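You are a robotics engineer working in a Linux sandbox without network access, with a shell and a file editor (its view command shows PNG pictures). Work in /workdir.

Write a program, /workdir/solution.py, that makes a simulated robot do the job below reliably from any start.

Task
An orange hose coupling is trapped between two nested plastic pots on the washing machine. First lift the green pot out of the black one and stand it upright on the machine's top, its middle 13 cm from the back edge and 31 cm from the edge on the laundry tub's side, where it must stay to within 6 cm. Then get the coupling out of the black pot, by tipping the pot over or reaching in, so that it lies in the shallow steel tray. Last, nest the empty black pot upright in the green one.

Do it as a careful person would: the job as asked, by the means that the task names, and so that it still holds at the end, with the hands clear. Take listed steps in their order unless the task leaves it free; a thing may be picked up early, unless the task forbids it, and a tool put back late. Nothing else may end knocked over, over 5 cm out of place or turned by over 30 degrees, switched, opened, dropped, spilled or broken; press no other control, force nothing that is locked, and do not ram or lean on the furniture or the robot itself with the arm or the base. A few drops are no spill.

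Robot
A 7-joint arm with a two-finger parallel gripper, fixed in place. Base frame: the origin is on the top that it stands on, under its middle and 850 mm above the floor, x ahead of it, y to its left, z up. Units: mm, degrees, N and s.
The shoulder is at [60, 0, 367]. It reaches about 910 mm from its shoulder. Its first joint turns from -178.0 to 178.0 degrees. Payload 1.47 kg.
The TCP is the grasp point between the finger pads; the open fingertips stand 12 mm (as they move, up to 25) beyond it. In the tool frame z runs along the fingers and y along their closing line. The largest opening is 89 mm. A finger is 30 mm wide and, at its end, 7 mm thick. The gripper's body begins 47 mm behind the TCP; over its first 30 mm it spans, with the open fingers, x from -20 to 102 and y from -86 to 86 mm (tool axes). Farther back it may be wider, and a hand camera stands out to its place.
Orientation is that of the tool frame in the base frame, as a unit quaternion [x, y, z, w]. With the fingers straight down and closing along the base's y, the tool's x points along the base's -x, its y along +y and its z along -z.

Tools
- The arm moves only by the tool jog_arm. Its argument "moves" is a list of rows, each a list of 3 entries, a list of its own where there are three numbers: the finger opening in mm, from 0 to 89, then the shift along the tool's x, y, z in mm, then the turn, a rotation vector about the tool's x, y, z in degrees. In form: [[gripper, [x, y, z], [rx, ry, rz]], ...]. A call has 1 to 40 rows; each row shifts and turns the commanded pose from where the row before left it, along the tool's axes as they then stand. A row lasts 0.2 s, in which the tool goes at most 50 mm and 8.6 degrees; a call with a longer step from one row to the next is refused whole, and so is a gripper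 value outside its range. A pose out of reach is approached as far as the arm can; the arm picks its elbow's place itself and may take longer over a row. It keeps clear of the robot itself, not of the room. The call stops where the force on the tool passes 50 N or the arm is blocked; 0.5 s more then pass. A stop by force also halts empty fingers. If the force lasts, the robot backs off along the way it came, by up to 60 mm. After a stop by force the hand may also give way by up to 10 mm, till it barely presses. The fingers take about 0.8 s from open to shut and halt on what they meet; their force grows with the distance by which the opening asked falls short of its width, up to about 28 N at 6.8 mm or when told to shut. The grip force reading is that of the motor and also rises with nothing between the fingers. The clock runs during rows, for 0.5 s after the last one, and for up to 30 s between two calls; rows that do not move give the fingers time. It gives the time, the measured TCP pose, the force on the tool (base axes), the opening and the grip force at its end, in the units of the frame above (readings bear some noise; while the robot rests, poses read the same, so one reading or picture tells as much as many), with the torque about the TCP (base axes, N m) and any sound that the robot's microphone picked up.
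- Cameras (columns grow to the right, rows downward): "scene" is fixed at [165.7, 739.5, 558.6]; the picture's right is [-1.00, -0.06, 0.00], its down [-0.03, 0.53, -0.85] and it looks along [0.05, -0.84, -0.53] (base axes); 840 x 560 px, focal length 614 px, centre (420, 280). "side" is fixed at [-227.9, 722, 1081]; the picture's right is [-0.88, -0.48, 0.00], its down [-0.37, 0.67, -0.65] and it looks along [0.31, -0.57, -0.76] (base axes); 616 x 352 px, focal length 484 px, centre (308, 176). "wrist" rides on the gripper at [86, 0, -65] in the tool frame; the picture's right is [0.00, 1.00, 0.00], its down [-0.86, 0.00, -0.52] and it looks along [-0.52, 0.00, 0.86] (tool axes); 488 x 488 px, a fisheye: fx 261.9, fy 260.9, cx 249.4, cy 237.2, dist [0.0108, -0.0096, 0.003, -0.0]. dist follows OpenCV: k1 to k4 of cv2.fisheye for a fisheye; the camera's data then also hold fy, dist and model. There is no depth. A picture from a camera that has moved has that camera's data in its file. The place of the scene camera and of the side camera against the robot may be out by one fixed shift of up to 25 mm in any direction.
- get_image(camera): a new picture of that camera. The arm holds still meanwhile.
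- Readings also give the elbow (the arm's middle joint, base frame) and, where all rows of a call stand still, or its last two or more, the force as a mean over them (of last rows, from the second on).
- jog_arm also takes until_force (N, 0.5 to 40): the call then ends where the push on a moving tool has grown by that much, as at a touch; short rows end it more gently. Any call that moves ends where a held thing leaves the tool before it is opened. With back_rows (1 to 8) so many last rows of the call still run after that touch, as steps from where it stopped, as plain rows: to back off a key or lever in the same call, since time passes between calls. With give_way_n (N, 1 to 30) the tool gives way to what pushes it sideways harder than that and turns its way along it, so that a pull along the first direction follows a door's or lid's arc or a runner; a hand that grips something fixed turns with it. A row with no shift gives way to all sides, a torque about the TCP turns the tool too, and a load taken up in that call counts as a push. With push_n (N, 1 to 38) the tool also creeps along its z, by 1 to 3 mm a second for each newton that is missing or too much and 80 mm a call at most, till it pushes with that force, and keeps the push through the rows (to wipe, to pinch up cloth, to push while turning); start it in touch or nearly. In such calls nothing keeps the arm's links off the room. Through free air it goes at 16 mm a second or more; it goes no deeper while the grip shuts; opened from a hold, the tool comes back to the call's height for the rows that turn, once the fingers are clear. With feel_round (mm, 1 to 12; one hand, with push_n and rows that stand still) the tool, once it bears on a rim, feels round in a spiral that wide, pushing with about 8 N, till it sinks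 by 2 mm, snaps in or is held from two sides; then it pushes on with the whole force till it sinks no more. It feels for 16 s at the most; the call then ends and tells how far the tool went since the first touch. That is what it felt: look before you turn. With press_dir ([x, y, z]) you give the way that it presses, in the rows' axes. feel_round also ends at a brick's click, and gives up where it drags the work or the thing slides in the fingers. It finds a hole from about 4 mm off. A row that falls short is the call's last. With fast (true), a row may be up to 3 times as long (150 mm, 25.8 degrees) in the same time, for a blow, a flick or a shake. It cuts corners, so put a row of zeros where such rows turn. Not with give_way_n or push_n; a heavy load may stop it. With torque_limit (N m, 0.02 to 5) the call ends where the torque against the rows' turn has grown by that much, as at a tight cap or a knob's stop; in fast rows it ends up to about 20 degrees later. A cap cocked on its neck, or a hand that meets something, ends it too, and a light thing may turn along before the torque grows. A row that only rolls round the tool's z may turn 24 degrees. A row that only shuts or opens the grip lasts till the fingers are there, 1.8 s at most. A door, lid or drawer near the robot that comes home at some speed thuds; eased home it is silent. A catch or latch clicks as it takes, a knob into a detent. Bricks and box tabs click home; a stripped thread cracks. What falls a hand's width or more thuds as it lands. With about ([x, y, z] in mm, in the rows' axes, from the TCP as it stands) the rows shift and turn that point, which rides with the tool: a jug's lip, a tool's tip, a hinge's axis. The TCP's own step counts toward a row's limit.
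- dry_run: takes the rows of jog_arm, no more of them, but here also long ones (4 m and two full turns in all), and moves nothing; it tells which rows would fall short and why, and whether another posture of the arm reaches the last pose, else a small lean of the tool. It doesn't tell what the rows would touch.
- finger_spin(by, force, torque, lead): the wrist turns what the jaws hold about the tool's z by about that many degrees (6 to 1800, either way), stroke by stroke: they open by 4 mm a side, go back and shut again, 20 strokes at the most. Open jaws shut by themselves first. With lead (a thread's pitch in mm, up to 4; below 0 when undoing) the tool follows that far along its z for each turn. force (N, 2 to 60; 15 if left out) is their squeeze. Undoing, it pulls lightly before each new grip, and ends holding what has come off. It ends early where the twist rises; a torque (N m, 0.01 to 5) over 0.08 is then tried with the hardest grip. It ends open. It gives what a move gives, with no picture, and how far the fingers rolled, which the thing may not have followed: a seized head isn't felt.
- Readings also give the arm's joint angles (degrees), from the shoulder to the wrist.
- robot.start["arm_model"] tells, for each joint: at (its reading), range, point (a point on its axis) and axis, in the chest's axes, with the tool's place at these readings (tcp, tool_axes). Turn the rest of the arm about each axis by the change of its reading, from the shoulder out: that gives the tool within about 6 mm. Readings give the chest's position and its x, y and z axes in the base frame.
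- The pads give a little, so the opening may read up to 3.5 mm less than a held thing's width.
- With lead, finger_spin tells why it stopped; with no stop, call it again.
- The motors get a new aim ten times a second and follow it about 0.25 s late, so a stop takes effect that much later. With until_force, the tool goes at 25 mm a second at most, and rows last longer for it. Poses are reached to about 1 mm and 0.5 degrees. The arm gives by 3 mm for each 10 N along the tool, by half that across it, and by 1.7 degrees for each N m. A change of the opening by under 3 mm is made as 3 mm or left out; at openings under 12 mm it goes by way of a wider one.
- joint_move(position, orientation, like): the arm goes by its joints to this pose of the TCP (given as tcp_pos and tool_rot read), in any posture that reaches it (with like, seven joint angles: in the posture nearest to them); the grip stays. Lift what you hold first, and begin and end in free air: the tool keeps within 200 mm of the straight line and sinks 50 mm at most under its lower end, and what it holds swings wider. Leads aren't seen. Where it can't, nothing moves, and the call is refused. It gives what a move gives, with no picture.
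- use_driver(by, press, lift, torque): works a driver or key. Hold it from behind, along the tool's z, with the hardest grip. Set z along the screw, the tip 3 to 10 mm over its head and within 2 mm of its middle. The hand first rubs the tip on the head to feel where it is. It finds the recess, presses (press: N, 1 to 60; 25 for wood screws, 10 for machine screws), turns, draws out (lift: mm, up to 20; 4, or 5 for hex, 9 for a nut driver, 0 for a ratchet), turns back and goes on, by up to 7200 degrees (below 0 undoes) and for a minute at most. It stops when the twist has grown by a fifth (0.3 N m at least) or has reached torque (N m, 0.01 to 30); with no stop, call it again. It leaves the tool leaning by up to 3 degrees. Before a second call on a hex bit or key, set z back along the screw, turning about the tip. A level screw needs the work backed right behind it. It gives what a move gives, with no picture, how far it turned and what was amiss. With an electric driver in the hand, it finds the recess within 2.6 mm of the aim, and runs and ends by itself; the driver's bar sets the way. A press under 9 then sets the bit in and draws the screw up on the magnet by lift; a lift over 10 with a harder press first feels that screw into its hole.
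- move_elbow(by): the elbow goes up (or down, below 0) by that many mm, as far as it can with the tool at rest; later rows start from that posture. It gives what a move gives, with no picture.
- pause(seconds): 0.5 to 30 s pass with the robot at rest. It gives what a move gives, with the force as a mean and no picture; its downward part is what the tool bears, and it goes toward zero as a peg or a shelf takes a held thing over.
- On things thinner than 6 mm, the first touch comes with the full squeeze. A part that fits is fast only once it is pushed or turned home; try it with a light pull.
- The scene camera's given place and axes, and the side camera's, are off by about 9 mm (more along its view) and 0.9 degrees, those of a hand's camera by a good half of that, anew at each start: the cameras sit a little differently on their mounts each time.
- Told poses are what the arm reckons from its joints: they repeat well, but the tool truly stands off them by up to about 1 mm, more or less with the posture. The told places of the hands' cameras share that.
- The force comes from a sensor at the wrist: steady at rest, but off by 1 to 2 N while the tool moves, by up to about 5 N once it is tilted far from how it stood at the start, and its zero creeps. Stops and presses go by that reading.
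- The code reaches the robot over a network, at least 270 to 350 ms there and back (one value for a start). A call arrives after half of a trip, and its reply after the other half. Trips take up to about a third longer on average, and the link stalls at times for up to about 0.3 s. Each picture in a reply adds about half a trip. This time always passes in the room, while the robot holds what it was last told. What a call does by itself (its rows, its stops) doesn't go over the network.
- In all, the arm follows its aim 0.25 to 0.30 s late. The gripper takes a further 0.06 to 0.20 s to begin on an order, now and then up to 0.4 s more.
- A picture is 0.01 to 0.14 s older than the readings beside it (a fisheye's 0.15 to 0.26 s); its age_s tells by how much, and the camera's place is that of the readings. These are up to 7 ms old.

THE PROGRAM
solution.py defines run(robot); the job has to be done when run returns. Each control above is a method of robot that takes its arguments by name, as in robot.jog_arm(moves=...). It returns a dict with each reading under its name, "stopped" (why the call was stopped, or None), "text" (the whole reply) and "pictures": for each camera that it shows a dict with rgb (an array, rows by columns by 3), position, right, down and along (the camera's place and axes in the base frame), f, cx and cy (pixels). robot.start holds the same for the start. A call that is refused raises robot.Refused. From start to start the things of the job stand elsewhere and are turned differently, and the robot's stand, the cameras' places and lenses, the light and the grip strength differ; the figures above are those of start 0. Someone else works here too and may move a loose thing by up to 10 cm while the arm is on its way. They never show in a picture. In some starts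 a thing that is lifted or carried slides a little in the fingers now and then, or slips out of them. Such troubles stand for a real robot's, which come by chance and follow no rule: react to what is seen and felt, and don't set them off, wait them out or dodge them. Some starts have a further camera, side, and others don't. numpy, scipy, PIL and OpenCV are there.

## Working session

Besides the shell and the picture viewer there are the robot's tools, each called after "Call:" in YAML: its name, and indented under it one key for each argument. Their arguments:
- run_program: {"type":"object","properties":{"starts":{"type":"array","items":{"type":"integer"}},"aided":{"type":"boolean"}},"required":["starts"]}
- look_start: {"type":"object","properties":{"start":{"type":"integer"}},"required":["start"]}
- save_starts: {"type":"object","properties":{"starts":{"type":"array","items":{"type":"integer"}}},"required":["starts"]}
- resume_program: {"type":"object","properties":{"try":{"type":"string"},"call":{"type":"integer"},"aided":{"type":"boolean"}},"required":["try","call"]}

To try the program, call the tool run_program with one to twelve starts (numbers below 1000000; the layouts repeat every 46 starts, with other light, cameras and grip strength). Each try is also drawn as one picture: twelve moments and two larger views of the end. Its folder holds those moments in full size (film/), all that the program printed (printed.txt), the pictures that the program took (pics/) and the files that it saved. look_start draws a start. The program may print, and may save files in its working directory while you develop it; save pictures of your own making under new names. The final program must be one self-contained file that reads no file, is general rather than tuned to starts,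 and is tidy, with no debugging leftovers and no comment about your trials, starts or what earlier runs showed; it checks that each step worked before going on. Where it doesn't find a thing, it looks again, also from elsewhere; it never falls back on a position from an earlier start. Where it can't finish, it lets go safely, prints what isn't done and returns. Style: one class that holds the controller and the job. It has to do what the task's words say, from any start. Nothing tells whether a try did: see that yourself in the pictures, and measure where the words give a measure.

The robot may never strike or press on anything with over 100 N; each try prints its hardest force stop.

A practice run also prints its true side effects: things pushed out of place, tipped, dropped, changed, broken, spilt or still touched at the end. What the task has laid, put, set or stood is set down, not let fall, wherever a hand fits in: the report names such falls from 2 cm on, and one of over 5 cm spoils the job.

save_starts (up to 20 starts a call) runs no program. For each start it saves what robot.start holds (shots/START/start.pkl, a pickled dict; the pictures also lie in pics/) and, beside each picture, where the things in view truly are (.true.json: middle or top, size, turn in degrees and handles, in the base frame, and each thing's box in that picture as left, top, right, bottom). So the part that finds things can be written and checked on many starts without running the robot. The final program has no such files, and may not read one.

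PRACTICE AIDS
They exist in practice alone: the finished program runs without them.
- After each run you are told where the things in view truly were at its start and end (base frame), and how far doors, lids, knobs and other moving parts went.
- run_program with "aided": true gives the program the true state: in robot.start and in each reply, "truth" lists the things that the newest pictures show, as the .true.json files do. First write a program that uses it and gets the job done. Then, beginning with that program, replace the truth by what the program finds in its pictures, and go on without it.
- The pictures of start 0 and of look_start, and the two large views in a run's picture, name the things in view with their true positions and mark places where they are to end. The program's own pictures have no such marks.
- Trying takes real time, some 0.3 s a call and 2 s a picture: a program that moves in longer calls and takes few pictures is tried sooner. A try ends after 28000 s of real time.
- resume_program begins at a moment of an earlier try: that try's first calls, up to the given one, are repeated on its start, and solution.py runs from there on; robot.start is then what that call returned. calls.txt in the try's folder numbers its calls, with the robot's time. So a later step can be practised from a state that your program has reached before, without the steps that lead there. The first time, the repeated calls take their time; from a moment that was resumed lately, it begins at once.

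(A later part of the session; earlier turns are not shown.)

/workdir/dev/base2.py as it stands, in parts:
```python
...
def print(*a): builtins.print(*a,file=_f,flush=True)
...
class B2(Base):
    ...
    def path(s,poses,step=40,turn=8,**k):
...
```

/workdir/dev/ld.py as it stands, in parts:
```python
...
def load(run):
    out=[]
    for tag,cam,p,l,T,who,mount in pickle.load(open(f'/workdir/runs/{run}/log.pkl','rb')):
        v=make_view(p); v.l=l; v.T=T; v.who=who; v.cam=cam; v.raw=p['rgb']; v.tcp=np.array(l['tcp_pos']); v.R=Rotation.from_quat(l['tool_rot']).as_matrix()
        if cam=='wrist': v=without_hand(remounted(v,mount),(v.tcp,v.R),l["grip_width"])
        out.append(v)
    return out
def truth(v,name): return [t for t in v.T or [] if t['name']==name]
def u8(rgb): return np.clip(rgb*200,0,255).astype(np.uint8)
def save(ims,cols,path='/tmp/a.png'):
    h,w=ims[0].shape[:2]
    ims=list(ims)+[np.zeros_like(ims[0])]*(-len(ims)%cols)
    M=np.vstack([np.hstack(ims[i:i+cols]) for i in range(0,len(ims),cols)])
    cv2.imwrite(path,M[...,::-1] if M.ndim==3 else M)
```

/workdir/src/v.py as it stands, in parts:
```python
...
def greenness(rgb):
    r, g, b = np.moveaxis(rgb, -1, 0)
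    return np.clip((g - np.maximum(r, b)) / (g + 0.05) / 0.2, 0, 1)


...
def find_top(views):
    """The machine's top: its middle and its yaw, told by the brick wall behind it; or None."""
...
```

```bash
cd /workdir && cat src/b_see.py
```

```text
# ---------------------------------------------------------------- pictures

def make_view(picture):
    """A white-balanced picture with its camera; 'free' marks the pixels that show the room."""
    rgb = picture["rgb"].astype(np.float32)
    pale, unclipped = rgb.min(2), rgb.max(2) < 245
    white = np.median(rgb[unclipped & (pale >= np.percentile(pale[unclipped], 88))], 0)
    return Record(rgb=rgb / white, free=np.ones(rgb.shape[:2], np.float32), dist=picture.get("dist"),
                  position=np.array(picture["position"], float),
                  axes=np.c_[picture["right"], picture["down"], picture["along"]],
                  focal=np.array([picture["f"], picture.get("fy", picture["f"])]),
                  centre=np.array([picture["cx"], picture["cy"]]))


def remounted(view, mount):
    """The view with its camera shifted and turned on its mount."""
    return Record(**{**vars(view), "position": view.position + view.axes @ mount[:3],
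                     "axes": view.axes @ turn(mount[3:])})


def project(view, points):
    q = (points - view.position) @ view.axes
    if view.dist is None:
        return view.centre + view.focal * q[..., :2] / np.maximum(q[..., 2:], 1.0)
    across = np.hypot(q[..., 0], q[..., 1]) + 1e-9
    angle = np.arctan2(across, q[..., 2])
    bent = angle * np.polyval([*view.dist[::-1], 1.0], angle * angle)
    return view.centre + view.focal * q[..., :2] * (bent / across)[..., None]


def onto_plane(view, pixel, z):
    """Roughly where a fisheye pixel's ray meets the level plane at height z."""
    offset = (pixel - view.centre) / view.focal
    angle = np.linalg.norm(offset) + 1e-9
    ray = view.axes @ np.r_[offset * np.sin(angle) / angle, np.cos(angle)]
    return view.position + ray * (z - view.position[2]) / min(ray[2], -0.05)


def sample(image, pixels):
    return cv2.remap(image, pixels.astype(np.float32), None, cv2.INTER_LINEAR)


def silhouette(view, points):
    """A mask of the pixels covered by the convex hull of the points."""
    return cv2.fillConvexPoly(np.zeros_like(view.free), cv2.convexHull(np.int32(project(view, points))), 1)


def without(view, points):
    return Record(**{**vars(view), "free": view.free * (1 - cv2.dilate(silhouette(view, points), np.ones((5, 5))))})


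def without_hand(view, pose, opening):
    rows, cols = np.indices(view.free.shape)
    off_axis = np.hypot(cols - view.centre[0], rows - view.centre[1]) / view.focal[0]
    view.free = np.float32((off_axis < 1.08) & (rows < view.centre[1] + 0.56 * view.focal[1]))
    for side in (-1, 1):
        finger = finger_points(opening, side)
        for part in (finger[finger[:, 2] > -30], finger[finger[:, 2] < -10]):
            view = without(view, pose[0] + part @ pose[1].T)
    return view


def greenness(rgb):
    r, g, b = np.moveaxis(rgb, -1, 0)
    return np.clip((g - np.maximum(r, b)) / (g + 0.05) / 0.2, 0, 1)


def blackness(rgb):
    return np.clip((0.5 - rgb.max(-1)) / 0.2, 0, 1) * (1 - greenness(rgb))


def whiteness(rgb):
    value = rgb.max(-1)
    return np.clip((value - 0.25) / 0.4, 0, 1) * np.clip((rgb.min(-1) / (value + 0.03) - 0.55) / 0.3, 0, 1)


def brickness(rgb):
    return np.clip((rgb[..., 0] - rgb[..., 1]) / (rgb.max(-1) + 0.05) / 0.1 - 1, 0, 1)


POT_TINT = {"green": greenness, "black": blackness}


def plan_view(view, middle, z, half, step):
    """The picture as laid on the level plane at height z, with the lie of its edges."""
    span = np.arange(-half, half + step / 2, step)
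    points = np.stack([*np.meshgrid(middle[0] + span, middle[1] + span), np.full((len(span),) * 2, z)], -1)
    pixels = project(view, points)
    rgb = sample(view.rgb, pixels)
    seen = cv2.erode(np.float32(sample(view.free, pixels) > 0.99), np.ones((3, 3)))
    smooth = cv2.GaussianBlur(np.sqrt(rgb + 0.02), (0, 0), 0.8)
    gx, gy = (cv2.Sobel(smooth, cv2.CV_32F, *order, scale=1 / 8) for order in ((1, 0), (0, 1)))
    weight = seen / ((gx * gx + gy * gy).sum(2) + 0.012 ** 2)
    return Record(points=points, step=step, rgb=rgb, seen=seen,
                  edges=np.array([(gx * gx - gy * gy).sum(2), (2 * gx * gy).sum(2)]) * weight)


def mean_along(plan, image, offsets, weights=1.0):
    """For each place of the plan, the weighted mean of the image at these offsets from it."""
    cells = np.rint(offsets[:, :2] / plan.step).astype(int)
    n = np.abs(cells).max()
    kernel = np.zeros((2 * n + 1,) * 2, np.float32)
    np.add.at(kernel, (cells[:, 1] + n, cells[:, 0] + n), weights / len(cells))
    return cv2.filter2D(np.float32(image), -1, kernel, borderType=cv2.BORDER_CONSTANT)


def outline_score(plan, offsets, normals):
    """How well the edges follow an outline, given by its points and the headings of its normals."""
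    return sum(mean_along(plan, plan.edges[i], offsets, unit(2 * normals)[:, i]) for i in (0, 1))


def peak(plan, score):
    index = np.unravel_index(np.argmax(score), score.shape)
    return float(score[index]), plan.points[index].copy()


def peaks(plan, score, least, spacing):
    """The peaks above a least score, best first."""
    while score.max() > least:
        best = peak(plan, score)
        score = score * (apart(plan.points, best[1]) > spacing)
        yield best


# ---------------------------------------------------------------- finding the pots

def rim_scores(view, colour, middle, z, half, step=2.0):
    """A plan at height z, and how well the rim of an upright pot matches round each of its places."""
    plan = plan_view(view, middle, z, half + 56, step)
    ring = unit(AROUND)
    tint = POT_TINT[colour](plan.rgb) * plan.seen
    seen = np.maximum(mean_along(plan, plan.seen, 43 * ring), 0.6)
    inside = mean_along(plan, tint, np.r_[42 * ring, 36 * ring, 30 * ring]) / seen
    outside = mean_along(plan, tint, 55 * ring) / seen
    edges = sum(outline_score(plan, radius * ring, AROUND) for radius in (RIM_OUT, RIM_IN)) / (2 * seen)
    within = np.all(np.abs(plan.points - middle)[..., :2] <= half, 2)
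    return plan, np.clip(inside - 0.5 * outside, 0, 1) * (edges + 0.2) * within


def rim_edges(view, centre, axis, reach):
    """Rays (camera axes) to those edges of a rim that stand against something behind, and their radii."""
    ring = circle(axis)
    radii = np.where(ring @ (view.position - centre) < RIM_OUT, RIM_OUT, RIM_IN)
    points = centre + (radii[:, None] + np.arange(-reach - 0.5, reach + 0.6, 0.25))[..., None] * ring[:, None]
    pixels = project(view, points)
    profile = sample(cv2.GaussianBlur(np.sqrt(view.rgb + 0.02), (0, 0), 0.7), pixels)
    slope = np.linalg.norm(profile[:, 4:] - profile[:, :-4], axis=2)
    best = slope.argmax(1)
    good = (sample(view.free, pixels).min(1) > 0.99) & (slope.max(1) > 0.02) & (best > 0) & (best < slope.shape[1] - 1)
    return (points[np.arange(len(ring)), best + 2][good] - view.position) @ view.axes, radii[good]


def rim_misfit(view, edges, centre, axis):
    rays = edges[0] @ view.axes.T
    hits = view.position + rays * (((centre - view.position) @ axis) / (rays @ axis))[:, None]
    return np.linalg.norm(hits - centre, axis=1) - edges[1]


def refine_rim(view, pose, guess, leeway):
    """Fit the numbers that give a rim's pose(centre, axis) to its edges; share is how much of the rim bears it out."""
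    for reach in (3.5, 2.5, 2.0):
        edges = rim_edges(view, *pose(guess), reach)
        fit = least_squares(lambda x: np.r_[x / leeway, rim_misfit(view, edges, *pose(x))],
                            guess, loss="cauchy", f_scale=0.5)
        guess = fit.x
    centre, axis = pose(guess)
    return Record(centre=centre, axis=axis, share=np.sum(np.abs(fit.fun[len(guess):]) < 0.9) / len(AROUND))


def find_rim(view, colour, middle, half, heights):
    """The rim of an upright pot, its height told by its size; or None."""
    rims = []
    for z in heights:
        for _, spot in islice(peaks(*rim_scores(view, colour, middle, z, half), 0.3, 40), 3):
            for point in view.position + (spot - view.position) * np.arange(0.91, 1.1, 0.03)[:, None]:
                centre = peak(*rim_scores(view, colour, point, point[2], 6))[1]
                rim = refine_rim(view, lambda x: (centre + x, UP), np.zeros(3), 20)
                rim.score = rim_scores(view, colour, rim.centre, rim.centre[2], 1, 1.0)[1].max()
                if rim.share > 0.35 and rim.score > 0.4 and abs(rim.centre[2] - z) < 20:
                    rims.append(rim)
    return max(rims, key=lambda rim: rim.share + rim.score, default=None)


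def fit_mount(views, centres):
    """The hand camera's true seat (shift, turn) from views of the stacked pot; also its rim and the worst view's share."""
    start = np.r_[np.median(centres, 0)[:2], STACKED_RIM]
    edges = [rim_edges(view, centre, UP, 2.0) for view, centre in zip(views, centres)]

    def misfits(x):
        return [rim_misfit(remounted(view, x[:6]), e, start + x[6:], UP) for view, e in zip(views, edges)]

    def residuals(x):
        return np.r_[np.concatenate(misfits(x)) / 3, x[:6] / [16, 16, 16, 1.6, 1.6, 1.6], x[8] / 4]

    x = least_squares(residuals, np.zeros(9), loss="soft_l1", f_scale=0.3).x
    edges = [rim_edges(remounted(view, x[:6]), start + x[6:], UP, 3.0) for view in views]
    x = least_squares(residuals, x, loss="cauchy", f_scale=0.25).x
    return x[:6], start + x[6:], min(np.sum(np.abs(m) < 1.0) for m in misfits(x)) / len(AROUND)


def fit_held_pot(view, tool, centre, axis):
    """The rim of the pot in the fingers, which may have slid or swung about the pinch."""
    pinch = centre - PINCH_RADIUS * np.cross(tool[:, 0], axis)

    def pose(x):
        swing = turn(tool @ x[2:])
        return pinch + tool @ [x[0], 0, x[1]] + swing @ (centre - pinch), swing @ axis

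    fits = [refine_rim(view, pose, np.array([0, slide, 0, swing, 0.0]), np.array([4, 10, 4, 10, 2]))
            for slide, swing in product((0, 6, 12), (0, -12, 12))]
    fits[0].share += 0.05
    return max(fits, key=lambda rim: rim.share)


def find_fallen_pot(view, colour, top):
    """A pot that lies on its side on the top, or None."""
    plan = plan_view(view, top.middle, 40.0, 370, 4.0)
    tint = POT_TINT[colour](plan.rgb) * plan.seen
    cells = np.array(list(product(range(-56, 57, 4), range(-60, 61, 4), [0.0])))
    beyond = np.maximum(np.abs(cells[:, 0]) - POT_HEIGHT / 2, np.abs(cells[:, 1]) - 38 - 0.23 * cells[:, 0])

    def spot(heading):
        inside, outside = (mean_along(plan, tint, cells[part] @ frame(heading).T) for part in (beyond < 0, beyond > 4))
        return *peak(plan, (inside - outside) * (within_top(top, plan.points) > 0)), heading

    _, middle, heading = max(map(spot, np.arange(0.0, 360, 15)), key=first)
    shown = POT_TINT[colour](view.rgb) * view.free

    def posed(x):
        return resting(pot_at, x, leaning(x[2], POT_LYING), 0.0)

    def mismatch(x):
        drawn = silhouette(view, posed(x).points)
        around = cv2.dilate(drawn, np.ones((15, 15)))
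        return 1 - (shown * drawn).sum() / max((drawn * view.free + (around - drawn) * shown).sum(), 0.7 * drawn.sum(), 1)

    guesses = [np.r_[middle[:2], heading + change] for change in (0, 120, 240)]
    best = min((minimize(mismatch, guess, method="Nelder-Mead",
                         options=dict(initial_simplex=guess + 10 * np.eye(4, 3), xatol=0.5, fatol=0.002))
                for guess in guesses), key=lambda fit: fit.fun)
    return posed(best.x) if best.fun < 0.25 else None


# ---------------------------------------------------------------- finding the top, tray, nuts and sponge

def find_top(views):
    """The machine's top: its middle and its yaw, told by the brick wall behind it; or None."""
    plans = [plan_view(view, np.zeros(3), 0.0, 680, 4.0) for view in views]
    cover = np.maximum(sum(plan.seen for plan in plans), 1)

    def merged(measure):
        return sum(measure(plan) * plan.seen for plan in plans) / cover

    white, brick = merged(lambda p: whiteness(p.rgb)), merged(lambda p: brickness(p.rgb))
    plan = Record(points=plans[0].points, step=plans[0].step, edges=merged(lambda p: p.edges))
    behind = np.array(list(product(range(-240, 241, 12), range(305, 390, 12), [0.0])))

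    def match(yaw):
        points, normals = rectangle(TOP_SIZE, yaw, plan.step)
        step = 10 * unit(normals)
        contrast = mean_along(plan, white, np.r_[points - step, points + step], np.repeat([2, -2], len(points)))
        area = mean_along(plan, white, np.concatenate([points * k for k in (0.4, 0.6, 0.75, 0.9)]))
        wall = mean_along(plan, brick, behind @ frame(yaw).T)
        bears_robot = np.all(np.abs(plan.points @ frame(yaw))[..., :2] < TOP_SIZE / 2 - 50, 2)
        score = (outline_score(plan, points, normals) + contrast + area) * np.clip(2 * wall, 0, 1) * bears_robot
        return *peak(plan, score), yaw

    yaw = max(map(match, np.arange(-180, 180, 4.0)), key=first)[2]
    score, centre, yaw = max(map(match, yaw + np.arange(-3, 3.1)), key=first)
    return Record(middle=centre, yaw=yaw, axes=frame(yaw)) if score > 1.1 else None


def find_tray(view, middle, half):
    """The tray's middle and the heading of its long side, or None."""
    def match(plan, yaw):
        points, normals = rectangle(TRAY_SIZE - 1, yaw, plan.step)
        sides = [outline_score(plan, points[normals == n], normals[normals == n]) for n in np.unique(normals)]
        not_sponge = 1 - mean_along(plan, greenness(plan.rgb), 0.5 * points)
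        return *peak(plan, (0.7 * np.mean(sides, 0) + 0.3 * np.min(sides, 0)) * not_sponge), yaw

    coarse = plan_view(view, middle, TRAY_HEIGHT, half + 76, 2.5)
    _, centre, yaw = max((match(coarse, yaw) for yaw in np.arange(0, 180, 4.0)), key=first)
    fine = plan_view(view, centre, TRAY_HEIGHT, 84, 1.0)
    score, centre, yaw = max((match(fine, yaw + change) for change in np.arange(-4, 4.1)), key=first)
    return Record(middle=centre * FLAT, yaw=yaw) if score > 0.5 else None


def shows_tray(view, tray):
    """Whether those parts of the tray's outline that the view shows are still in their place."""
    plan = plan_view(view, tray.middle, TRAY_HEIGHT, 84, 1.0)
    points, normals = rectangle(TRAY_SIZE - 1, tray.yaw, plan.step)
    score = outline_score(plan, points, normals) / np.maximum(mean_along(plan, plan.seen, points), 0.3)
    return score[apart(plan.points, tray.middle) < 7].max() > 0.7


def within_tray(tray, points):
    """How far inside the tray's walls the points lie."""
    return np.min(TRAY_SIZE / 2 - 1.5 - np.abs((points - tray.middle) @ frame(tray.yaw))[..., :2], -1)


def find_nuts(view, tray):
    """The middles of the nuts in the tray."""
    plan = plan_view(view, tray.middle, NUT_TOP, 85, 1.0)
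    flats, bore = (np.max([outline_score(plan, radius * unit(AROUND), AROUND) for radius in radii], 0)
                   for radii in ((10, 11), (5, 6)))
    from_walls = TRAY_SIZE / 2 - np.abs((plan.points - tray.middle) @ frame(tray.yaw))[..., :2]
    score = np.minimum(flats, bore) * (from_walls.min(2) > 10) * (from_walls.max(2) > 20)
    return [nut * FLAT for _, nut in peaks(plan, score, 0.35, 25)]


def find_sponge(view, top):
    """The sponge as an obstacle, or None; a green pot must be masked in the view."""
    plan = plan_view(view, top.middle, SPONGE_TOP, 400, 2.0)
    patch = cv2.morphologyEx(np.uint8(greenness(plan.rgb) * plan.seen > 0.5), cv2.MORPH_OPEN, np.ones((5, 5)))
    for contour in cv2.findContours(patch, cv2.RETR_EXTERNAL, cv2.CHAIN_APPROX_SIMPLE)[0]:
        middle, size, yaw = cv2.minAreaRect(contour)
        size, centre = np.multiply(size, plan.step), plan.points[0, 0] + np.r_[middle, 0] * plan.step
        if np.allclose(sorted(size), (60, 90), atol=15) and within_top(top, centre) > -20:
            return block(centre, (0, SPONGE_TOP), size, yaw, radius=4)
    return None


def within_top(top, points):
    """How far inside the edges of the machine's top the points lie."""
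    return np.min(TOP_SIZE / 2 - np.abs((points - top.middle) @ top.axes)[..., :2], -1)


# ---------------------------------------------------------------- finding the coupling

def orange_outline(view, region, level):
    """Outline pixels of the strongest orange patch in front of the region's points, or None."""
    smooth = cv2.GaussianBlur(view.rgb, (0, 0), 0.7)
    orange = smooth[..., 0] - 1.3 * smooth[..., 1]
    strength = cv2.blur(orange, (5, 5))
    pure = cv2.blur(smooth[..., 0] - 1.9 * smooth[..., 1], (5, 5)) * silhouette(view, region)
    seed = np.unravel_index(pure.argmax(), pure.shape)
    if pure[seed] < 0.05 or strength[seed] < 0.09:
        return None
    nearby = strength[max(seed[0] - 20, 0):seed[0] + 21, max(seed[1] - 20, 0):seed[1] + 21]
    patch = cv2.morphologyEx(np.uint8(orange > level * nearby.max()), cv2.MORPH_OPEN, np.ones((3, 3)))
    labels = cv2.connectedComponents(cv2.dilate(patch, np.ones((3, 3))))[1]
    rows, cols = np.nonzero((labels == labels[seed]) & (patch > 0))
    return cv2.convexHull(np.c_[cols, rows].astype(np.float32))[:, 0] if len(rows) > 15 else None


def fit_coupling(view, outline, floor):
    """The coupling, standing or lying on a floor, that best fills an outline."""
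    middle = onto_plane(view, (outline.min(0) + outline.max(0)) / 2, floor + 17)
    ways = unit(AROUND[::5])[:, :2].T
    extent, scale = (outline @ ways).max(0) + 0.3, np.linalg.norm(middle - view.position) / view.focal[0]

    def fit(heading, tilt):
        def posed(x):
            return resting(coupling_at, x, leaning(x[2], tilt), floor)

        result = least_squares(lambda x: ((project(view, posed(x).points) @ ways).max(0) - extent) * scale,
                               np.r_[middle[:2], heading + 360], loss="soft_l1", f_scale=0.7)
        return Record(**vars(posed(result.x)), misfit=np.abs(result.fun).mean())

    return min([fit(0, 0)] + [fit(h, COUPLING_LYING) for h in range(0, 360, 90)], key=lambda each: each.misfit)
```

```bash
cd /workdir && sed -n 1,420p src/c_job.py
```

```text
# ---------------------------------------------------------------- the robot and its job

class PotJob:
    """Controller and job. A step that cannot be finished raises RuntimeError."""

    def __init__(self, robot):
        self.robot = robot
        self.reading = robot.start
        self.aim = self.pose
        self.opening = min(89.0, robot.start["grip_width"])
        self.mount = np.zeros(6)
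        self.top = self.tray = self.sponge = self.coupling = self.held = None
        self.pots = {}
        self.overviews = []

    def run(self):
        steps = [("find the pots and the machine's top", self.survey),
                 ("stand the green pot at its place", self.stand_green_pot),
                 ("lay the coupling in the tray", self.lay_coupling),
                 ("nest the black pot in the green one", self.nest_black_pot),
                 ("check the tray once more", self.finish)]
        for done, (_, step) in enumerate(steps):
            try:
                step()
            except (RuntimeError, self.robot.Refused) as trouble:
                self.let_go()
                print(f"Stopped: {trouble}. Not done: " + "; ".join(name for name, _ in steps[done:]) + ".")
                return
        print("Done: the coupling lies in the tray and the black pot is nested in the green one.")

    def finish(self):
        self.lay_coupling()
        self.travel(self.overviews[0])

    # ------------------------------------------------------------ moving

    @property
    def pose(self):
        return np.array(self.reading["tcp_pos"], float), Rotation.from_quat(self.reading["tool_rot"]).as_matrix()

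    def follow(self, poses, step=40.0, **guard):
        """Jog straight from pose to pose; True if the last was reached."""
        rows, (position, axes) = [], self.aim
        for goal, goal_axes in poses:
            swing = turn_between(axes, goal_axes)
            count = int(max(1, np.ceil(np.linalg.norm(goal - position) / step), np.ceil(np.linalg.norm(swing) / 8)))
            for i in range(count):
                shift = (goal - position) / count @ axes @ turn(swing * i / count)
                rows.append([float(self.opening), shift.tolist(), (swing / count).tolist()])
            position, axes = goal, goal_axes
        for start in range(0, len(rows), 40):
            self.reading = self.robot.jog_arm(moves=rows[start:start + 40], **guard)
            if self.reading["stopped"]:
                break
        arrived = (not self.reading["stopped"] and np.linalg.norm(self.pose[0] - position) < 5
                   and np.linalg.norm(turn_between(self.pose[1], axes)) < 3)
        self.aim = (position, axes) if arrived else self.pose
        return arrived

    def touch(self, pose, force, step=2.5):
        """Creep toward a pose until something resists; returns how far short of it the tool stopped."""
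        self.follow([pose], step, until_force=force)
        return np.linalg.norm(self.pose[0] - pose[0])

    def rise_to(self, z):
        return self.aim[0][2] >= z or self.follow([at_height(self.aim, z)])

    def posture(self, pose):
        """Joint angles for a pose, well inside their ranges and with the wrist little twisted; or None."""
        model, twist = self.robot.start["arm_model"], twist_of(pose)
        chest = np.array(self.robot.start["chest axes"])
        joints = solve_arm(model, chest @ (pose[0] - self.robot.start["chest position"]), chest @ pose[1],
                           [bearing(pose[0]), -15, 0, 140, 0, 50, -twist])
        low, high = np.transpose(model["range"])
        if joints is None or np.any(joints < low + 5) or np.any(joints > high - 5):
            return None
        return joints if abs(joints[4]) < 100 and max(abs(joints[6]), abs(twist)) < 140 else None

    def swing_to(self, pose):
        """Go to a pose by the joints, which also sets the arm's posture right."""
        joints = self.posture(pose)
        if joints is None:
            return False
        try:
            self.reading = self.robot.joint_move(position=pose[0].tolist(), like=joints.tolist(),
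                                                 orientation=Rotation.from_matrix(pose[1]).as_quat().tolist())
        except self.robot.Refused:
            return False
        arrived = not self.reading["stopped"] and np.linalg.norm(self.pose[0] - pose[0]) < 5
        self.aim = pose if arrived else self.pose
        return arrived

    def travel(self, pose):
        """Go to a pose over whatever stands between, carrying a load low; True if it was reached."""
        loaded, path = self.holding(), arc(self.aim, pose)
        heights = np.array([position[2] for position, _ in path])
        heights = np.maximum(heights.min() if loaded else np.maximum(heights, 135),
                             maximum_filter1d([self.safe_height(each) for each in path], 3))
        path = [at_height(each, z) for each, z in zip(path, heights)]
        if self.follow(path[:1], 20) and self.follow(path[1:] + [pose], 25 if loaded else 40):
            if abs(self.reading["joint angles"][2]) > 55:
                self.reading = self.robot.move_elbow(by=150.0)
            return True
        z = max(pose[0][2], 200)
        return not loaded and self.rise_to(z) and self.swing_to(at_height(pose, z)) and self.follow([pose])

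    def set_opening(self, opening):
        self.opening = opening
        self.reading = self.robot.jog_arm(moves=[[float(opening), [0, 0, 0], [0, 0, 0]]] * 2)

    def take(self, name, thing, pose, widths):
        """Creep to a pose and shut the fingers; True if they then hold something as wide as this thing."""
        start, opening = self.aim, self.opening
        if self.touch(pose, 5, 4) < 7:
            self.set_opening(0)
            if widths[0] < self.reading["grip_width"] < widths[1]:
                self.note_hold(name, thing)
                self.follow([shifted(self.aim, 15 * UP)], 5)
                return self.holding()
            self.set_opening(opening)
        self.follow([start], 15)
        return False

    def note_hold(self, name, thing):
        """Note the pose of the thing in the fingers, in the tool's frame."""
        position, axes = self.pose
        self.held = Record(name=name, width=self.reading["grip_width"], origin=(thing.origin - position) @ axes,
                           axis=thing.axis @ axes, points=(thing.points - position) @ axes)

    def held_pose(self):
        position, axes = self.pose
        return position + axes @ self.held.origin, axes @ self.held.axis

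    def holding(self):
        """Whether a thing is still in the fingers; one that has just left them is taken to be below."""
        if self.held is not None and self.reading["grip_width"] < max(1.5, self.held.width / 5):
            below = self.held_pose()[0] * FLAT
            if self.held.name in POT_TINT:
                self.pots[self.held.name] = pot_at(below + POT_HEIGHT * UP)
            else:
                self.coupling = coupling_at(below)
            self.held = None
        return self.held is not None

    def release(self, opening, retreat):
        self.set_opening(min(opening, 89))
        self.held = None
        self.follow([shifted(self.aim, retreat)], 15)

    def let_go(self):
        """Set down whatever is held where it is, and raise the hand."""
        if self.holding():
            self.touch(at_height(self.aim, -5 - (self.held.points @ self.aim[1].T)[:, 2].min()), 3)
            self.release(self.reading["grip_width"] + 16, -50 * self.aim[1][:, 2])
        self.rise_to(200)

    # ------------------------------------------------------------ room to move

    def free_pots(self):
        return {name: pot for name, pot in self.pots.items() if not (self.holding() and name == self.held.name)}

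    def obstacles(self, skip=()):
        found = {name: block(pot.middle, (0, pot.points[:, 2].max()), (40 * (not pot.upright), 0),
                             heading_of(pot.axis), RIM_OUT) for name, pot in self.free_pots().items()}
        if self.tray:
            found["tray"] = block(self.tray.middle, (0, TRAY_HEIGHT), TRAY_SIZE, self.tray.yaw)
        if self.sponge:
            found["sponge"] = self.sponge
        if self.top:
            back = self.top.middle + self.top.axes[:, 1] * TOP_SIZE[1] / 2
            found["wall"] = block(back + 100 * self.top.axes[:, 1], (0, 2000), (3000, 200), self.top.yaw)
            found["towel"] = block(back + 130 * self.top.axes[:, 0], (325, 590), (360, 140), self.top.yaw)
        return STAND + [obstacle for name, obstacle in found.items() if name not in skip]

    def clearance(self, points, skip=()):
        return min(gap_to(obstacle, points).min() for obstacle in self.obstacles(skip))

    def swept_points(self, pose):
        """Points on the hand and its load, with the tool at a pose."""
        points = hand_points(pose, self.reading["grip_width"])
        return np.r_[points, pose[0] + self.held.points @ pose[1].T] if self.holding() else points

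    def safe_height(self, pose):
        """The least TCP height at which the hand and its load pass over the low things near a pose."""
        points = self.swept_points(at_height(pose, 0))
        beneath = np.max([obstacle.heights[1] * (gap_to(obstacle, points * FLAT + UP) < 25)
                          for obstacle in self.obstacles() if obstacle.heights[1] < 200], 0)
        return (beneath - points[:, 2]).max() + 22

    def choose(self, options, skip=(), wanted=15.0):
        """The cheapest of these (cost, pose) options that the arm reaches with room to spare; or None."""
        ranked = []
        for cost, pose in options:
            room = self.clearance(self.swept_points(pose), skip)
            if room > 1:
                ranked.append((cost + 8 * max(0, wanted - room), pose))
        return next((pose for _, pose in sorted(ranked, key=first) if self.posture(pose) is not None), None)

    def headings(self, point, twist=0.0):
        """Camera headings for work at a point, each with its cost; twist is the best one against the arm's bearing."""
        now = camera_heading(self.aim[1])
        return [(0.3 * abs(other - twist) + 0.1 * abs(wrap(bearing(point) + other - now)), bearing(point) + other)
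                for other in np.arange(-90.0, 91, 15)]

    def places_near(self, point, within, room):
        """Places on the top, nearest to a point first, that have so much room all round."""
        places = point * FLAT + np.array([r * unit(a) for r in np.arange(0.0, within + 1, 10) for a in AROUND[::10]])[11:]
        gaps = np.min([gap_to(obstacle, places + UP) for obstacle in self.obstacles()], 0)
        return places[(gaps > room) & (within_top(self.top, places) > room) & (apart(places, SHOULDER) > 215)]

    # ------------------------------------------------------------ looking

    def look(self):
        picture = self.robot.get_image(camera="wrist")["pictures"]["wrist"]
        view = without_hand(remounted(make_view(picture), self.mount), self.pose, self.reading["grip_width"])
        if self.holding():
            view.with_load = view
            view = without(view, self.pose[0] + self.held.points @ self.pose[1].T)
        return view

    def look_down_on(self, point, z, twist):
        """A view with the camera nearly over a point and the TCP at about height z."""
        pose = self.choose([(cost + 2 * (80 - back) + lift, at_height((point - back * unit(heading), down(heading)), z + lift))
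                            for cost, heading in self.headings(point, twist)
                            for back in (80, 60, 30, -20) for lift in (0, 60)])
        if pose is not None:
            self.travel(pose)
        return self.look()

    def search(self, find, near, z, twist=0.0):
        """Look for a thing over where it was last, then from the overviews, and then from over where it shows."""
        for overview in [None] + self.overviews:
            if overview is not None:
                self.travel(at_height(overview, 260) if self.holding() else overview)
                found = find(self.look())
                if found is None:
                    continue
                near = found.middle
            for _ in range(3):
                found = find(self.look_down_on(near, z, twist))
                if found is None:
                    break
                if apart(found.middle, near) < 25:
                    return found
                near = found.middle
        return None

    def see_pot(self, view, colour, middle=None, half=330):
        """Note where an upright pot is, if the view shows it."""
        heights = (POT_HEIGHT, STACKED_RIM if colour == "green" else NESTED_RIM)
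        rim = find_rim(view, colour, self.top.middle if middle is None else middle, half, heights)
        if rim is None or within_top(self.top, rim.centre) < 0:
            return None
        self.note_pot(colour, rim.centre)
        return self.pots[colour]

    def note_pot(self, colour, rim):
        """Note an upright pot, and the other one too if the rim's height shows that it stands in that."""
        self.pots[colour] = pot_at(rim)
        if rim[2] > POT_HEIGHT + 20:
            self.pots["black" if colour == "green" else "green"] = pot_at(np.r_[rim[:2], POT_HEIGHT])

    def see_fallen_pot(self, view, colour):
        for obstacle in filter(None, (STAND[0], self.sponge)):
            view = without(view, corners(obstacle))
        pot = find_fallen_pot(view, colour, self.top)
        self.pots[colour] = pot or self.pots[colour]
        return pot

    def seek_pot(self, colour):
        z = max(self.pots[colour].origin[2], POT_HEIGHT) + (115 if self.holding() else 70)
        pot = self.search(lambda view: self.see_pot(view, colour) or self.see_fallen_pot(view, colour),
                          self.pots[colour].middle, z)
        if pot is None:
            raise RuntimeError(f"the {colour} pot is nowhere to be seen")
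        return pot

    def see_tray(self, view):
        """Note where the tray, its nuts and the sponge are, if the view shows them; returns the tray."""
        for pot in self.free_pots().values():
            view = without(view, pot.points)
        self.sponge = find_sponge(view, self.top) or self.sponge
        tray = find_tray(view, self.top.middle, 320)
        if tray:
            self.tray, tray.nuts = tray, find_nuts(view, tray)
        return tray

    # ------------------------------------------------------------ where everything is

    def survey(self):
        way = self.leave_start()
        views, stack = [], None
        for change in (0, -40, 30, -60, 60):
            pose = SHOULDER + 250 * unit(way + change) + 410 * UP, down(way + change)
            if self.top and self.clearance(self.swept_points(pose)) < 15 or not self.travel(pose):
                continue
            self.overviews.append(pose)
            views.append(self.look())
            self.top = find_top(views)
            stack = find_rim(views[-1], "green", SHOULDER, 480, [STACKED_RIM]) or stack
            if len(views) > 1 and self.top and stack:
                break
        else:
            raise RuntimeError("the stacked pots or the machine's edges were not found")
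        self.calibrate(stack.centre)
        views = [remounted(view, self.mount) for view in views]
        self.top = find_top(views) or self.top
        for view in views:
            self.see_tray(view)

    def leave_start(self):
        """Bring the hand to a good posture over the pots, as the fixed cameras show them; returns their bearing."""
        score, rim = max((peak(*rim_scores(make_view(picture), "green", SHOULDER, STACKED_RIM, 480))
                          for picture in self.robot.start["pictures"].values()), key=first)
        way = bearing(rim if score > 0.4 else self.aim[0])
        if self.aim[0][2] < 300:
            outward = max(0, 220 - apart(self.aim[0], SHOULDER)) * unit(bearing(self.aim[0]))
            self.follow([at_height(shifted(self.aim, outward), 310)])
        pose = SHOULDER + 250 * unit(way) + 410 * UP, down(way)
        self.follow(arc(self.aim, pose, twist=-self.reading["joint angles"][6])[1:])
        self.swing_to(pose)
        self.set_opening(89)
        return way

    def calibrate(self, rim):
        """Find how the hand camera really sits, from several views of the green pot's rim."""
        for _ in range(3):
            views, centres = [], []
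            for outward, z, twist, tilt in ((0, 330, -65, 0), (0, 215, -65, 0), (40, 225, 0, -25), (0, 215, 65, 0)):
                self.note_pot("green", np.r_[rim[:2], STACKED_RIM])
                way, radius = bearing(rim), max(apart(rim, SHOULDER) + outward, 240)
                self.travel((SHOULDER + radius * unit(way) + z * UP, down(way + twist, tilt)))
                view = self.look()
                found = find_rim(view, "green", self.top.middle, 330, [STACKED_RIM])
                if found:
                    rim = found.centre
                    views.append(view)
                    centres.append(rim)
            if len(views) >= 3:
                mount, centre, share = fit_mount(views, centres)
                if share > 0.55:
                    self.mount = mount
                    self.note_pot("green", centre)
                    return
        raise RuntimeError("the views of the green pot do not agree")

    # ------------------------------------------------------------ the pots

    @property
    def goal(self):
        offset = [GOAL_FROM_TUB_SIDE - TOP_SIZE[0] / 2, TOP_SIZE[1] / 2 - GOAL_FROM_BACK, 0]
        return self.top.middle + self.top.axes @ offset

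    def at_goal(self, pot, height):
        return pot.upright and apart(pot.origin, self.goal) < 40 and abs(pot.origin[2] - height) < 8

    def stand_green_pot(self):
        for _ in range(8):
            if self.pick_pot("green"):
                self.stand_pot(self.goal, 30)
            if self.at_goal(self.seek_pot("green"), POT_HEIGHT):
                return
        raise RuntimeError("the green pot would not stay in the fingers or at its place")

    def nest_black_pot(self):
        for _ in range(8):
            black = self.seek_pot("black")
            if self.at_goal(black, NESTED_RIM):
                return
            if self.pick_pot("black"):
                self.put_in_green_pot()
            if self.holding():
                self.stand_pot(self.goal + 200 * unit(heading_of(black.middle - self.goal)), 300)
                if not self.at_goal(self.seek_pot("green"), POT_HEIGHT):
                    self.stand_green_pot()
        raise RuntimeError("the black pot would not go into the green one")

    def put_in_green_pot(self):
        """Lower the held black pot into the green one, provided that this stands at its place."""
        for _ in range(3):
            green = self.seek_pot("green")
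            if not self.holding() or not self.at_goal(green, POT_HEIGHT):
                return
            if self.set_pot_down(np.r_[green.origin[:2], NESTED_RIM], 82, ["green"]) or not self.holding():
                return

    def pinch_pose(self, pot, colour):
        """The hand's pose that pinches a pot's wall at the rim (at its top, if the pot lies); or None."""
        if pot.upright:
            frames = [(cost, down(heading)) for cost, heading in self.headings(pot.origin)]
        else:
            frames = [(0, down(heading_of(pot.axis) + 90, 0, tilt_of(pot.axis)))]
        options = []
        for cost, square in frames:
            axes = square @ turn([-POT_TAPER, 0, 0])
            position = pot.origin - PINCH_RADIUS * square[:, 1] + (PINCH_DEPTH[colour] - finger_reach(0)) * axes[:, 2]
            options.append((cost, (position, axes)))
        return self.choose(options, [colour] + [name for name, other in self.pots.items() if apart(other.middle, pot.middle) < 25])

    def pick_pot(self, colour):
        """Pinch a pot's wall and lift it a little; True if it is then held."""
        self.set_opening(36)
        for _ in range(4):
            pot = self.pots[colour]
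            pose = self.pinch_pose(pot, colour)
            if pose is None and not pot.upright:
                self.turn_fallen_pot(colour)
            if pose is None or not self.travel(shifted(pose, -55 * pose[1][:, 2])):
                return False
            if pot.upright and not self.see_pot(self.look(), colour, pot.origin, 130):
                return False
            if np.linalg.norm(self.pots[colour].origin - pot.origin) < 3:
                return self.take(colour, pot, pose, (2.5, 16))
        return False

    def turn_fallen_pot(self, colour):
        """Take a fallen pot round its body and lay it where its rim can be pinched."""
        pot = self.pots[colour]
```

```bash
cd /workdir && sed -n 420,640p src/c_job.py; cat build.sh; cat dev/hook.py; cat dev/ld.py; ls dev runs
```

```text
        pot = self.pots[colour]
        self.set_opening(89)
        place, way = pot.origin - 62 * pot.axis + 11 * UP, heading_of(pot.axis)
        pose = self.choose([(0, (place, down(way + 180))), (40, (place, down(way)))], [colour])
        if pose is None:
            raise RuntimeError(f"the {colour} pot has fallen where the hand has no room")
        if not self.travel(shifted(pose, 75 * UP)) or not self.take(colour, pot, pose, (52, 84)):
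            return
        for place, swing in product(self.places_near(pot.middle, 200, 75)[::5], (30, 0, -30, -60)):
            spin = frame(bearing(place) + swing - way)
            laid, moved = place + pot.middle[2] * UP, pose[0] - pot.middle
            target = self.choose([(0, (laid + spin @ moved, spin @ pose[1]))])
            if target is not None and self.pinch_pose(pot_at(laid + spin @ (pot.origin - pot.middle), spin @ pot.axis), colour):
                break
        else:
            raise RuntimeError(f"there is no room to stand the fallen {colour} pot up")
        if self.travel(shifted(target, 28 * UP)):
            self.touch(shifted(target, -8 * UP), 3)
        if self.holding():
            self.pots[colour] = pot_at(*self.held_pose())
            self.let_go()

    def see_held_pot(self):
        """Look how the pot sits in the fingers; returns the view."""
        view = self.look()
        rim = fit_held_pot(view.with_load, self.pose[1], *self.held_pose())
        if rim.share > 0.4:
            self.note_hold(self.held.name, pot_at(rim.centre, rim.axis))
        return view

    def pot_pose(self, rim, headings, skip):
        """The hand's pose that has the held pot upright with its rim at a place, or None."""
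        options = []
        for cost, heading in headings:
            axes = down(heading, 0, -POT_TAPER)
            axes = righting(axes @ self.held.axis) @ axes
            options.append((cost, (rim - axes @ self.held.origin, axes)))
        return self.choose(options, skip, wanted=25)

    def set_pot_down(self, rim, above, skip=()):
        """Carry the held pot over a place and lower it there; True if it then stands with its rim at that place."""
        pose = self.pot_pose(rim, self.headings(rim), skip)
        if pose is None or not self.travel(shifted(pose, above * UP)) or not self.holding():
            return False
        self.see_tray(self.see_held_pot())
        pose = self.pot_pose(rim, [(0, camera_heading(pose[1]))], skip)
        if pose is None or not self.follow([shifted(pose, above * UP)], 10):
            return False
        lowest = shifted(pose, -14 * UP)
        short = self.touch(lowest, 3)
        if short > 27 and self.holding():
            short = self.touch(lowest, 4)
        if not self.holding():
            return False
        if not 2 < short < 36:
            self.follow([shifted(pose, above * UP)], 10)
            return False
        self.pots[self.held.name] = pot_at(rim)
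        self.release(30, -60 * self.aim[1][:, 2])
        return True

    def stand_pot(self, near, within):
        """Stand the held pot on the top, near a point."""
        for attempt in range(5):
            places = self.places_near(near, within, RIM_OUT + 12)[5 * (attempt // 2):]
            if len(places) == 0:
                raise RuntimeError(f"there is no room to stand the {self.held.name} pot")
            if self.set_pot_down(places[0] + POT_HEIGHT * UP, 32) or not self.holding():
                return
        raise RuntimeError(f"the {self.held.name} pot meets something before it stands")

    # ------------------------------------------------------------ the coupling

    def see_coupling(self, view):
        """Note the coupling's pose and what it rests on, if the view shows it."""
        region = self.top.middle + rectangle(TOP_SIZE + 20, self.top.yaw, 50)[0]
        fits = []
        for level in (0.28, 0.45):
            outline = orange_outline(view, region, level)
            if outline is None:
                break
            rough = onto_plane(view, outline.mean(0), 20)
            floor, place = 0.0, "top"
            if apart(rough, self.pots["black"].middle) < 30:
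                floor, place = POT_FLOOR, "pot"
            elif self.tray and within_tray(self.tray, rough) > 0:
                floor, place = TRAY_FLOOR, "tray"
            fits.append(fit_coupling(view, outline, floor))
            fits[-1].place = place
            if fits[-1].misfit < 2.5:
                break
        if not fits:
            return None
        self.coupling = min(fits, key=lambda fit: fit.misfit)
        return self.coupling

    def seek_coupling(self):
        def find(view):
            self.see_pot(view, "black")
            self.see_tray(view)
            return self.see_coupling(view)

        coupling = self.search(find, (self.coupling or self.pots["black"]).middle, 150)
        if coupling is None:
            raise RuntimeError("the coupling is nowhere to be seen")
        return coupling

    def lay_coupling(self):
        for _ in range(10):
            coupling = self.seek_coupling()
            if coupling.place == "tray" and not coupling.upright:
                return
            if coupling.place == "pot" and not coupling.upright:
                self.pour_coupling()
            elif self.pick_coupling(coupling):
                self.put_in_tray()
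        raise RuntimeError("the coupling would not stay in the fingers or in the tray")

    def pick_coupling(self, coupling):
        """Take the coupling from above, by its neck if it stands and by its base if it lies; True if it is then held."""
        in_pot, pot = coupling.place == "pot", self.pots["black"]
        if coupling.upright:
            place, widths = coupling.origin + 55 * UP, (13, 31)
            if in_pot:
                offset = (place - pot.origin) * FLAT
                place = place - offset * max(0.5, 1 - 3 / max(np.linalg.norm(offset), 3))
            options = [(cost, (place, down(heading))) for cost, heading in self.headings(place)]
        else:
            place, widths = coupling.origin + 11 * coupling.axis + 14 * UP, (24, 38)
            options = [(abs(wrap(heading - bearing(place))), (place, down(heading)))
                       for heading in heading_of(coupling.axis) + np.array([0, 180])]
        self.set_opening(34 if coupling.upright else 46)
        pose = self.choose(options, ["tray"] + ["black"] * in_pot)
        if pose is None:
            raise RuntimeError("the coupling is where the hand has no room")
        if not self.travel(shifted(pose, 80 * UP)):
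            return False
        view = self.look()
        if in_pot:
            seen = self.see_pot(view, "black", pot.origin, 130)
            still_there = seen and apart(seen.middle, pot.middle) < 4
        else:
            seen = self.see_coupling(view)
            still_there = seen and apart(seen.middle, coupling.middle) < 7
        return bool(still_there) and self.take("coupling", coupling, pose, widths)

    def tray_pose(self):
        """The hand's pose that has the held coupling on the freest part of the tray's floor, tilted past its balance."""
        tray, held, options = self.tray, self.held, []
        by_neck = held.axis[2] < -0.7
        if by_neck:  # the neck tapers, so a narrower grip tells how far the coupling has slid
            foot, axis = self.held_pose()
            self.note_hold("coupling", coupling_at(foot - axis * (held.width - self.reading["grip_width"]) / NECK_TAPER, axis))
            held = self.held
        spots = tray.middle + np.array(list(product(range(-54, 55, 2), range(-38, 39, 2), [0]))) @ frame(tray.yaw).T
        fingers = np.concatenate([finger_points(held.width + 8, side) for side in (-1, 1)])
        for side, skew in product((0, 90, 180, 270), (-12, -6, 0, 6, 12)):
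            axes = down(tray.yaw + side + skew, 53 * by_neck) @ frame(-45 * by_neck)
            points, way = held.points @ axes.T, unit(heading_of(axes @ held.axis))
            under = UP - (axes @ held.axis) * (axes @ held.axis)[2]
            edge = axes @ held.origin - COUPLING[0, 0] * under / np.linalg.norm(under)
            offset = -edge * FLAT + (TRAY_FLOOR - points[:, 2].min()) * UP
            low = [point for point in offset + np.r_[points, fingers @ axes.T] if point[2] < TRAY_HEIGHT + 8]
            room = np.minimum(7.0, within_tray(tray, spots[:, None] + low).min(1))
            for along, radius in ((4, 16), (17, 16), (30, 9), (42, 7)):
                room = np.min([room, within_tray(tray, spots + along * way) - radius]
                              + [apart(spots + along * way, nut) - radius - NUT_RADIUS for nut in tray.nuts], 0)
            best = np.argmax(room - 0.001 * apart(spots, tray.middle))
            options.append((0.1 * abs(skew) + 8 * by_neck * (side % 180 > 0) - room[best], (spots[best] + offset, axes)))
        return self.choose(options, ["tray"], wanted=8)

    def put_in_tray(self):
        """Lay the held coupling in the tray."""
        for _ in range(4):
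            tray = self.search(self.see_tray, (self.tray or self.top).middle, 115, twist=-75)
            pose = self.tray_pose() if tray and self.holding() else None
            if pose is not None and self.travel(shifted(pose, 42 * UP)) and shows_tray(self.look(), tray) and self.holding():
                pose = self.tray_pose() or pose
                if self.follow([shifted(pose, 42 * UP), shifted(pose, 28 * UP)], 15):
                    self.touch(shifted(pose, -10 * UP), 2.5)
                self.say("down", (self.pose[0] - pose[0]).round(1), ((pose[0] - tray.middle) @ frame(tray.yaw)).round())
                if self.holding() and self.pose[0][2] - pose[0][2] < 14:
                    self.coupling = coupling_at(*self.held_pose())
                    self.release(self.reading["grip_width"] + 8, 30 * (UP - self.aim[1][:, 2]))
            if not self.holding():
                return
        raise RuntimeError("the coupling could not be set down in the tray")

    def pour_coupling(self):
        """Tip the black pot over the tray, for a coupling that lies in it too low for the fingers."""
        source = self.pots["black"].middle
        if not self.pick_pot("black"):
            return
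        tray = self.search(self.see_tray, (self.tray or self.top).middle, 140, twist=75)
        if tray and self.holding():
            lip = self.held.origin + RIM_OUT * np.cross(self.held.axis, [1, 0, 0])

            def tipped(heading, lean):
                axes = down(heading, 0, lean)
                pose = (tray.middle + 25 * unit(heading + 90) - axes @ lip) * FLAT, axes
                return at_height(pose, TRAY_HEIGHT + 5 - self.swept_points(pose)[:, 2].min())

            last = self.choose([(abs(skew), tipped(tray.yaw + side + skew, 100))
                                for side, skew in product((90, 270), (-30, -15, 0, 15, 30))], ["tray"])
            if last is None:
                raise RuntimeError("there is no room to tip the black pot over the tray")
            path = [tipped(heading_of(last[1][:, 0]), lean) for lean in np.linspace(-POT_TAPER, 100, 28)]
            if self.travel(path[0]) and self.follow(path):
                self.reading = self.robot.pause(seconds=1.5)
                self.follow(path[::-1])
                self.coupling = coupling_at(tray.middle)
        if self.holding():
            self.stand_pot(source, 300)


def run(robot):
    PotJob(robot).run()
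#!/bin/bash
cd /workdir
cat src/a_geo.py src/b_see.py src/c_job.py > src/v.py
if [ "$1" = final ]; then cp src/v.py solution.py; else cat src/v.py dev/hook.py $2 > solution.py; fi
python -c "import ast;ast.parse(open('solution.py').read())" && wc -l solution.py


# ---- dev hook
import pickle as _pk, time as _tm, traceback as _tb, sys as _sys
_run=run
def run(robot):
    log=[]; f=open('out.txt','w'); t0=_tm.process_time()
    def who():
        return '<'.join([x.name for x in _tb.extract_stack()[::-1] if x.filename==_run.__code__.co_filename and x.name not in('who','call','run','find','follow','<lambda>','look')][:4])
    class Spy:
        Refused=robot.Refused; start=robot.start; last=robot.start
        def __getattr__(s,name):
            def call(**k):
                try: r=getattr(robot,name)(**k)
                except robot.Refused as e: print('REFUSED',name,who(),e,file=f,flush=True); raise
                if name=='get_image':
                    log.append((f'{len(log)}',k['camera'],r['pictures'][k['camera']],{a:b for a,b in s.last.items() if a!='pictures'},r.get('truth'),who(),job.mount.copy()))
                    T=[(t['name'][:4],[int(x) for x in t['centre']],t.get('tilt')) for t in r.get('truth') or [] if t['name'] in('plastic pot','hose coupling','parts tray')]
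                    print(f'PIC{len(log)-1}',who(),str(T).replace(' ','').replace("'",''),file=f,flush=True)
                else:
                    Spy.last=r; I=lambda a:str([int(round(x)) for x in a]).replace(' ','')
                    print(f"{r['time']:.0f} {name[:3]}",who(),I(r['tcp_pos']),'F'+I(r['ft_force']),f"w{r['grip_width']}",I(r['joint angles']),(r['stopped'] or '')[:60],file=f,flush=True)
                return r
            return call
    job=PotJob(Spy()); job.say=lambda *a:print('  #',*a,file=f,flush=True)
    def wrapm(n,fmt):
        m=getattr(job,n)
        def w(*a,**k):
            r=m(*a,**k)
            if r is not None: job.say(n,fmt(r,*a))
            else: job.say(n,None)
            return r
        setattr(job,n,w)
    R=lambda a:str(np.round(a,1).tolist()).replace(' ','')
    wrapm('see_pot',lambda r,*a:f'{a[1]} {R(r.origin)}')
    wrapm('see_fallen_pot',lambda r,*a:f'{a[1]} {R(r.middle)} {heading_of(r.axis):.0f}')
    wrapm('see_coupling',lambda r,*a:f'{r.place} {R(r.origin+23*r.axis)} up={r.upright} {r.misfit:.1f}')
    try:
        (DEV if 'DEV' in globals() else PotJob.run)(job)
    finally:
        job.say('mount',R(job.mount),'top',job.top and (R(job.top.middle),float(job.top.yaw)),'cpu',round(_tm.process_time()-t0))
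        _pk.dump(log,open('log.pkl','wb'))
import sys,pickle,glob,json
sys.path.insert(0,'/workdir/src')
from v import *
def load(run):
    out=[]
    for tag,cam,p,l,T,who,mount in pickle.load(open(f'/workdir/runs/{run}/log.pkl','rb')):
        v=make_view(p); v.l=l; v.T=T; v.who=who; v.cam=cam; v.raw=p['rgb']; v.tcp=np.array(l['tcp_pos']); v.R=Rotation.from_quat(l['tool_rot']).as_matrix()
        if cam=='wrist': v=without_hand(remounted(v,mount),(v.tcp,v.R),l["grip_width"])
        out.append(v)
    return out
def truth(v,name): return [t for t in v.T or [] if t['name']==name]
def u8(rgb): return np.clip(rgb*200,0,255).astype(np.uint8)
def save(ims,cols,path='/tmp/a.png'):
    h,w=ims[0].shape[:2]
    ims=list(ims)+[np.zeros_like(ims[0])]*(-len(ims)%cols)
    M=np.vstack([np.hstack(ims[i:i+cols]) for i in range(0,len(ims),cols)])
    cv2.imwrite(path,M[...,::-1] if M.ndim==3 else M)
dev:
base.py
base2.py
brief.py
ed.py
feas.py
feas2.py
hook.py
ld.py
mont.py
show.py
sumry.py
t1.py
t_rim.py

runs:
003_start4
004_start4
005_start4
006_start1
007_start0
007_start12
007_start15
007_start2
007_start3
007_start5
007_start6
007_start7
008_start0
008_start3
009_start0
009_start3
010_start0
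010_start12
010_start15
011_start0
011_start1
011_start10
011_start11
011_start2
011_start3
011_start4
011_start5
011_start6
011_start7
011_start8
011_start9
```

```bash
cd /workdir && ./build.sh && cat > dev/t_fall.py <<'EOF'
import sys; sys.path.insert(0,'dev')
from ld import *
V=load('011_start7')
top=find_top([V[0],V[1]])
print(top.middle,top.yaw)
ims=[]
for i in (7,8,9):
    v=V[i]; print(i,v.who,[(t['name'],t['centre'],t.get('tilt'),t.get('turn')) for t in truth(v,'plastic pot')])
    ims.append(u8(v.rgb))
for i in (7,8,9):
    v=V[i]; ims.append(np.uint8(255*greenness(v.rgb)*(0.3+0.7*v.free))[...,None].repeat(3,2))
save(ims,3)
EOF
python dev/t_fall.py
```

```text
1262 solution.py
[180. -48.   0.] -135.0
7 look_down_on<search<seek_pot<stand_green_pot [('plastic pot', [334.0, -27.0, 36.0], 80, None), ('plastic pot', [259.0, 231.0, 41.0], 0, None)]
8 search<seek_pot<stand_green_pot [('plastic pot', [334.0, -27.0, 36.0], 80, None), ('plastic pot', [259.0, 231.0, 41.0], 0, None)]
9 search<seek_pot<stand_green_pot [('plastic pot', [334.0, -27.0, 36.0], 80, None), ('plastic pot', [259.0, 231.0, 41.0], 0, None)]
```

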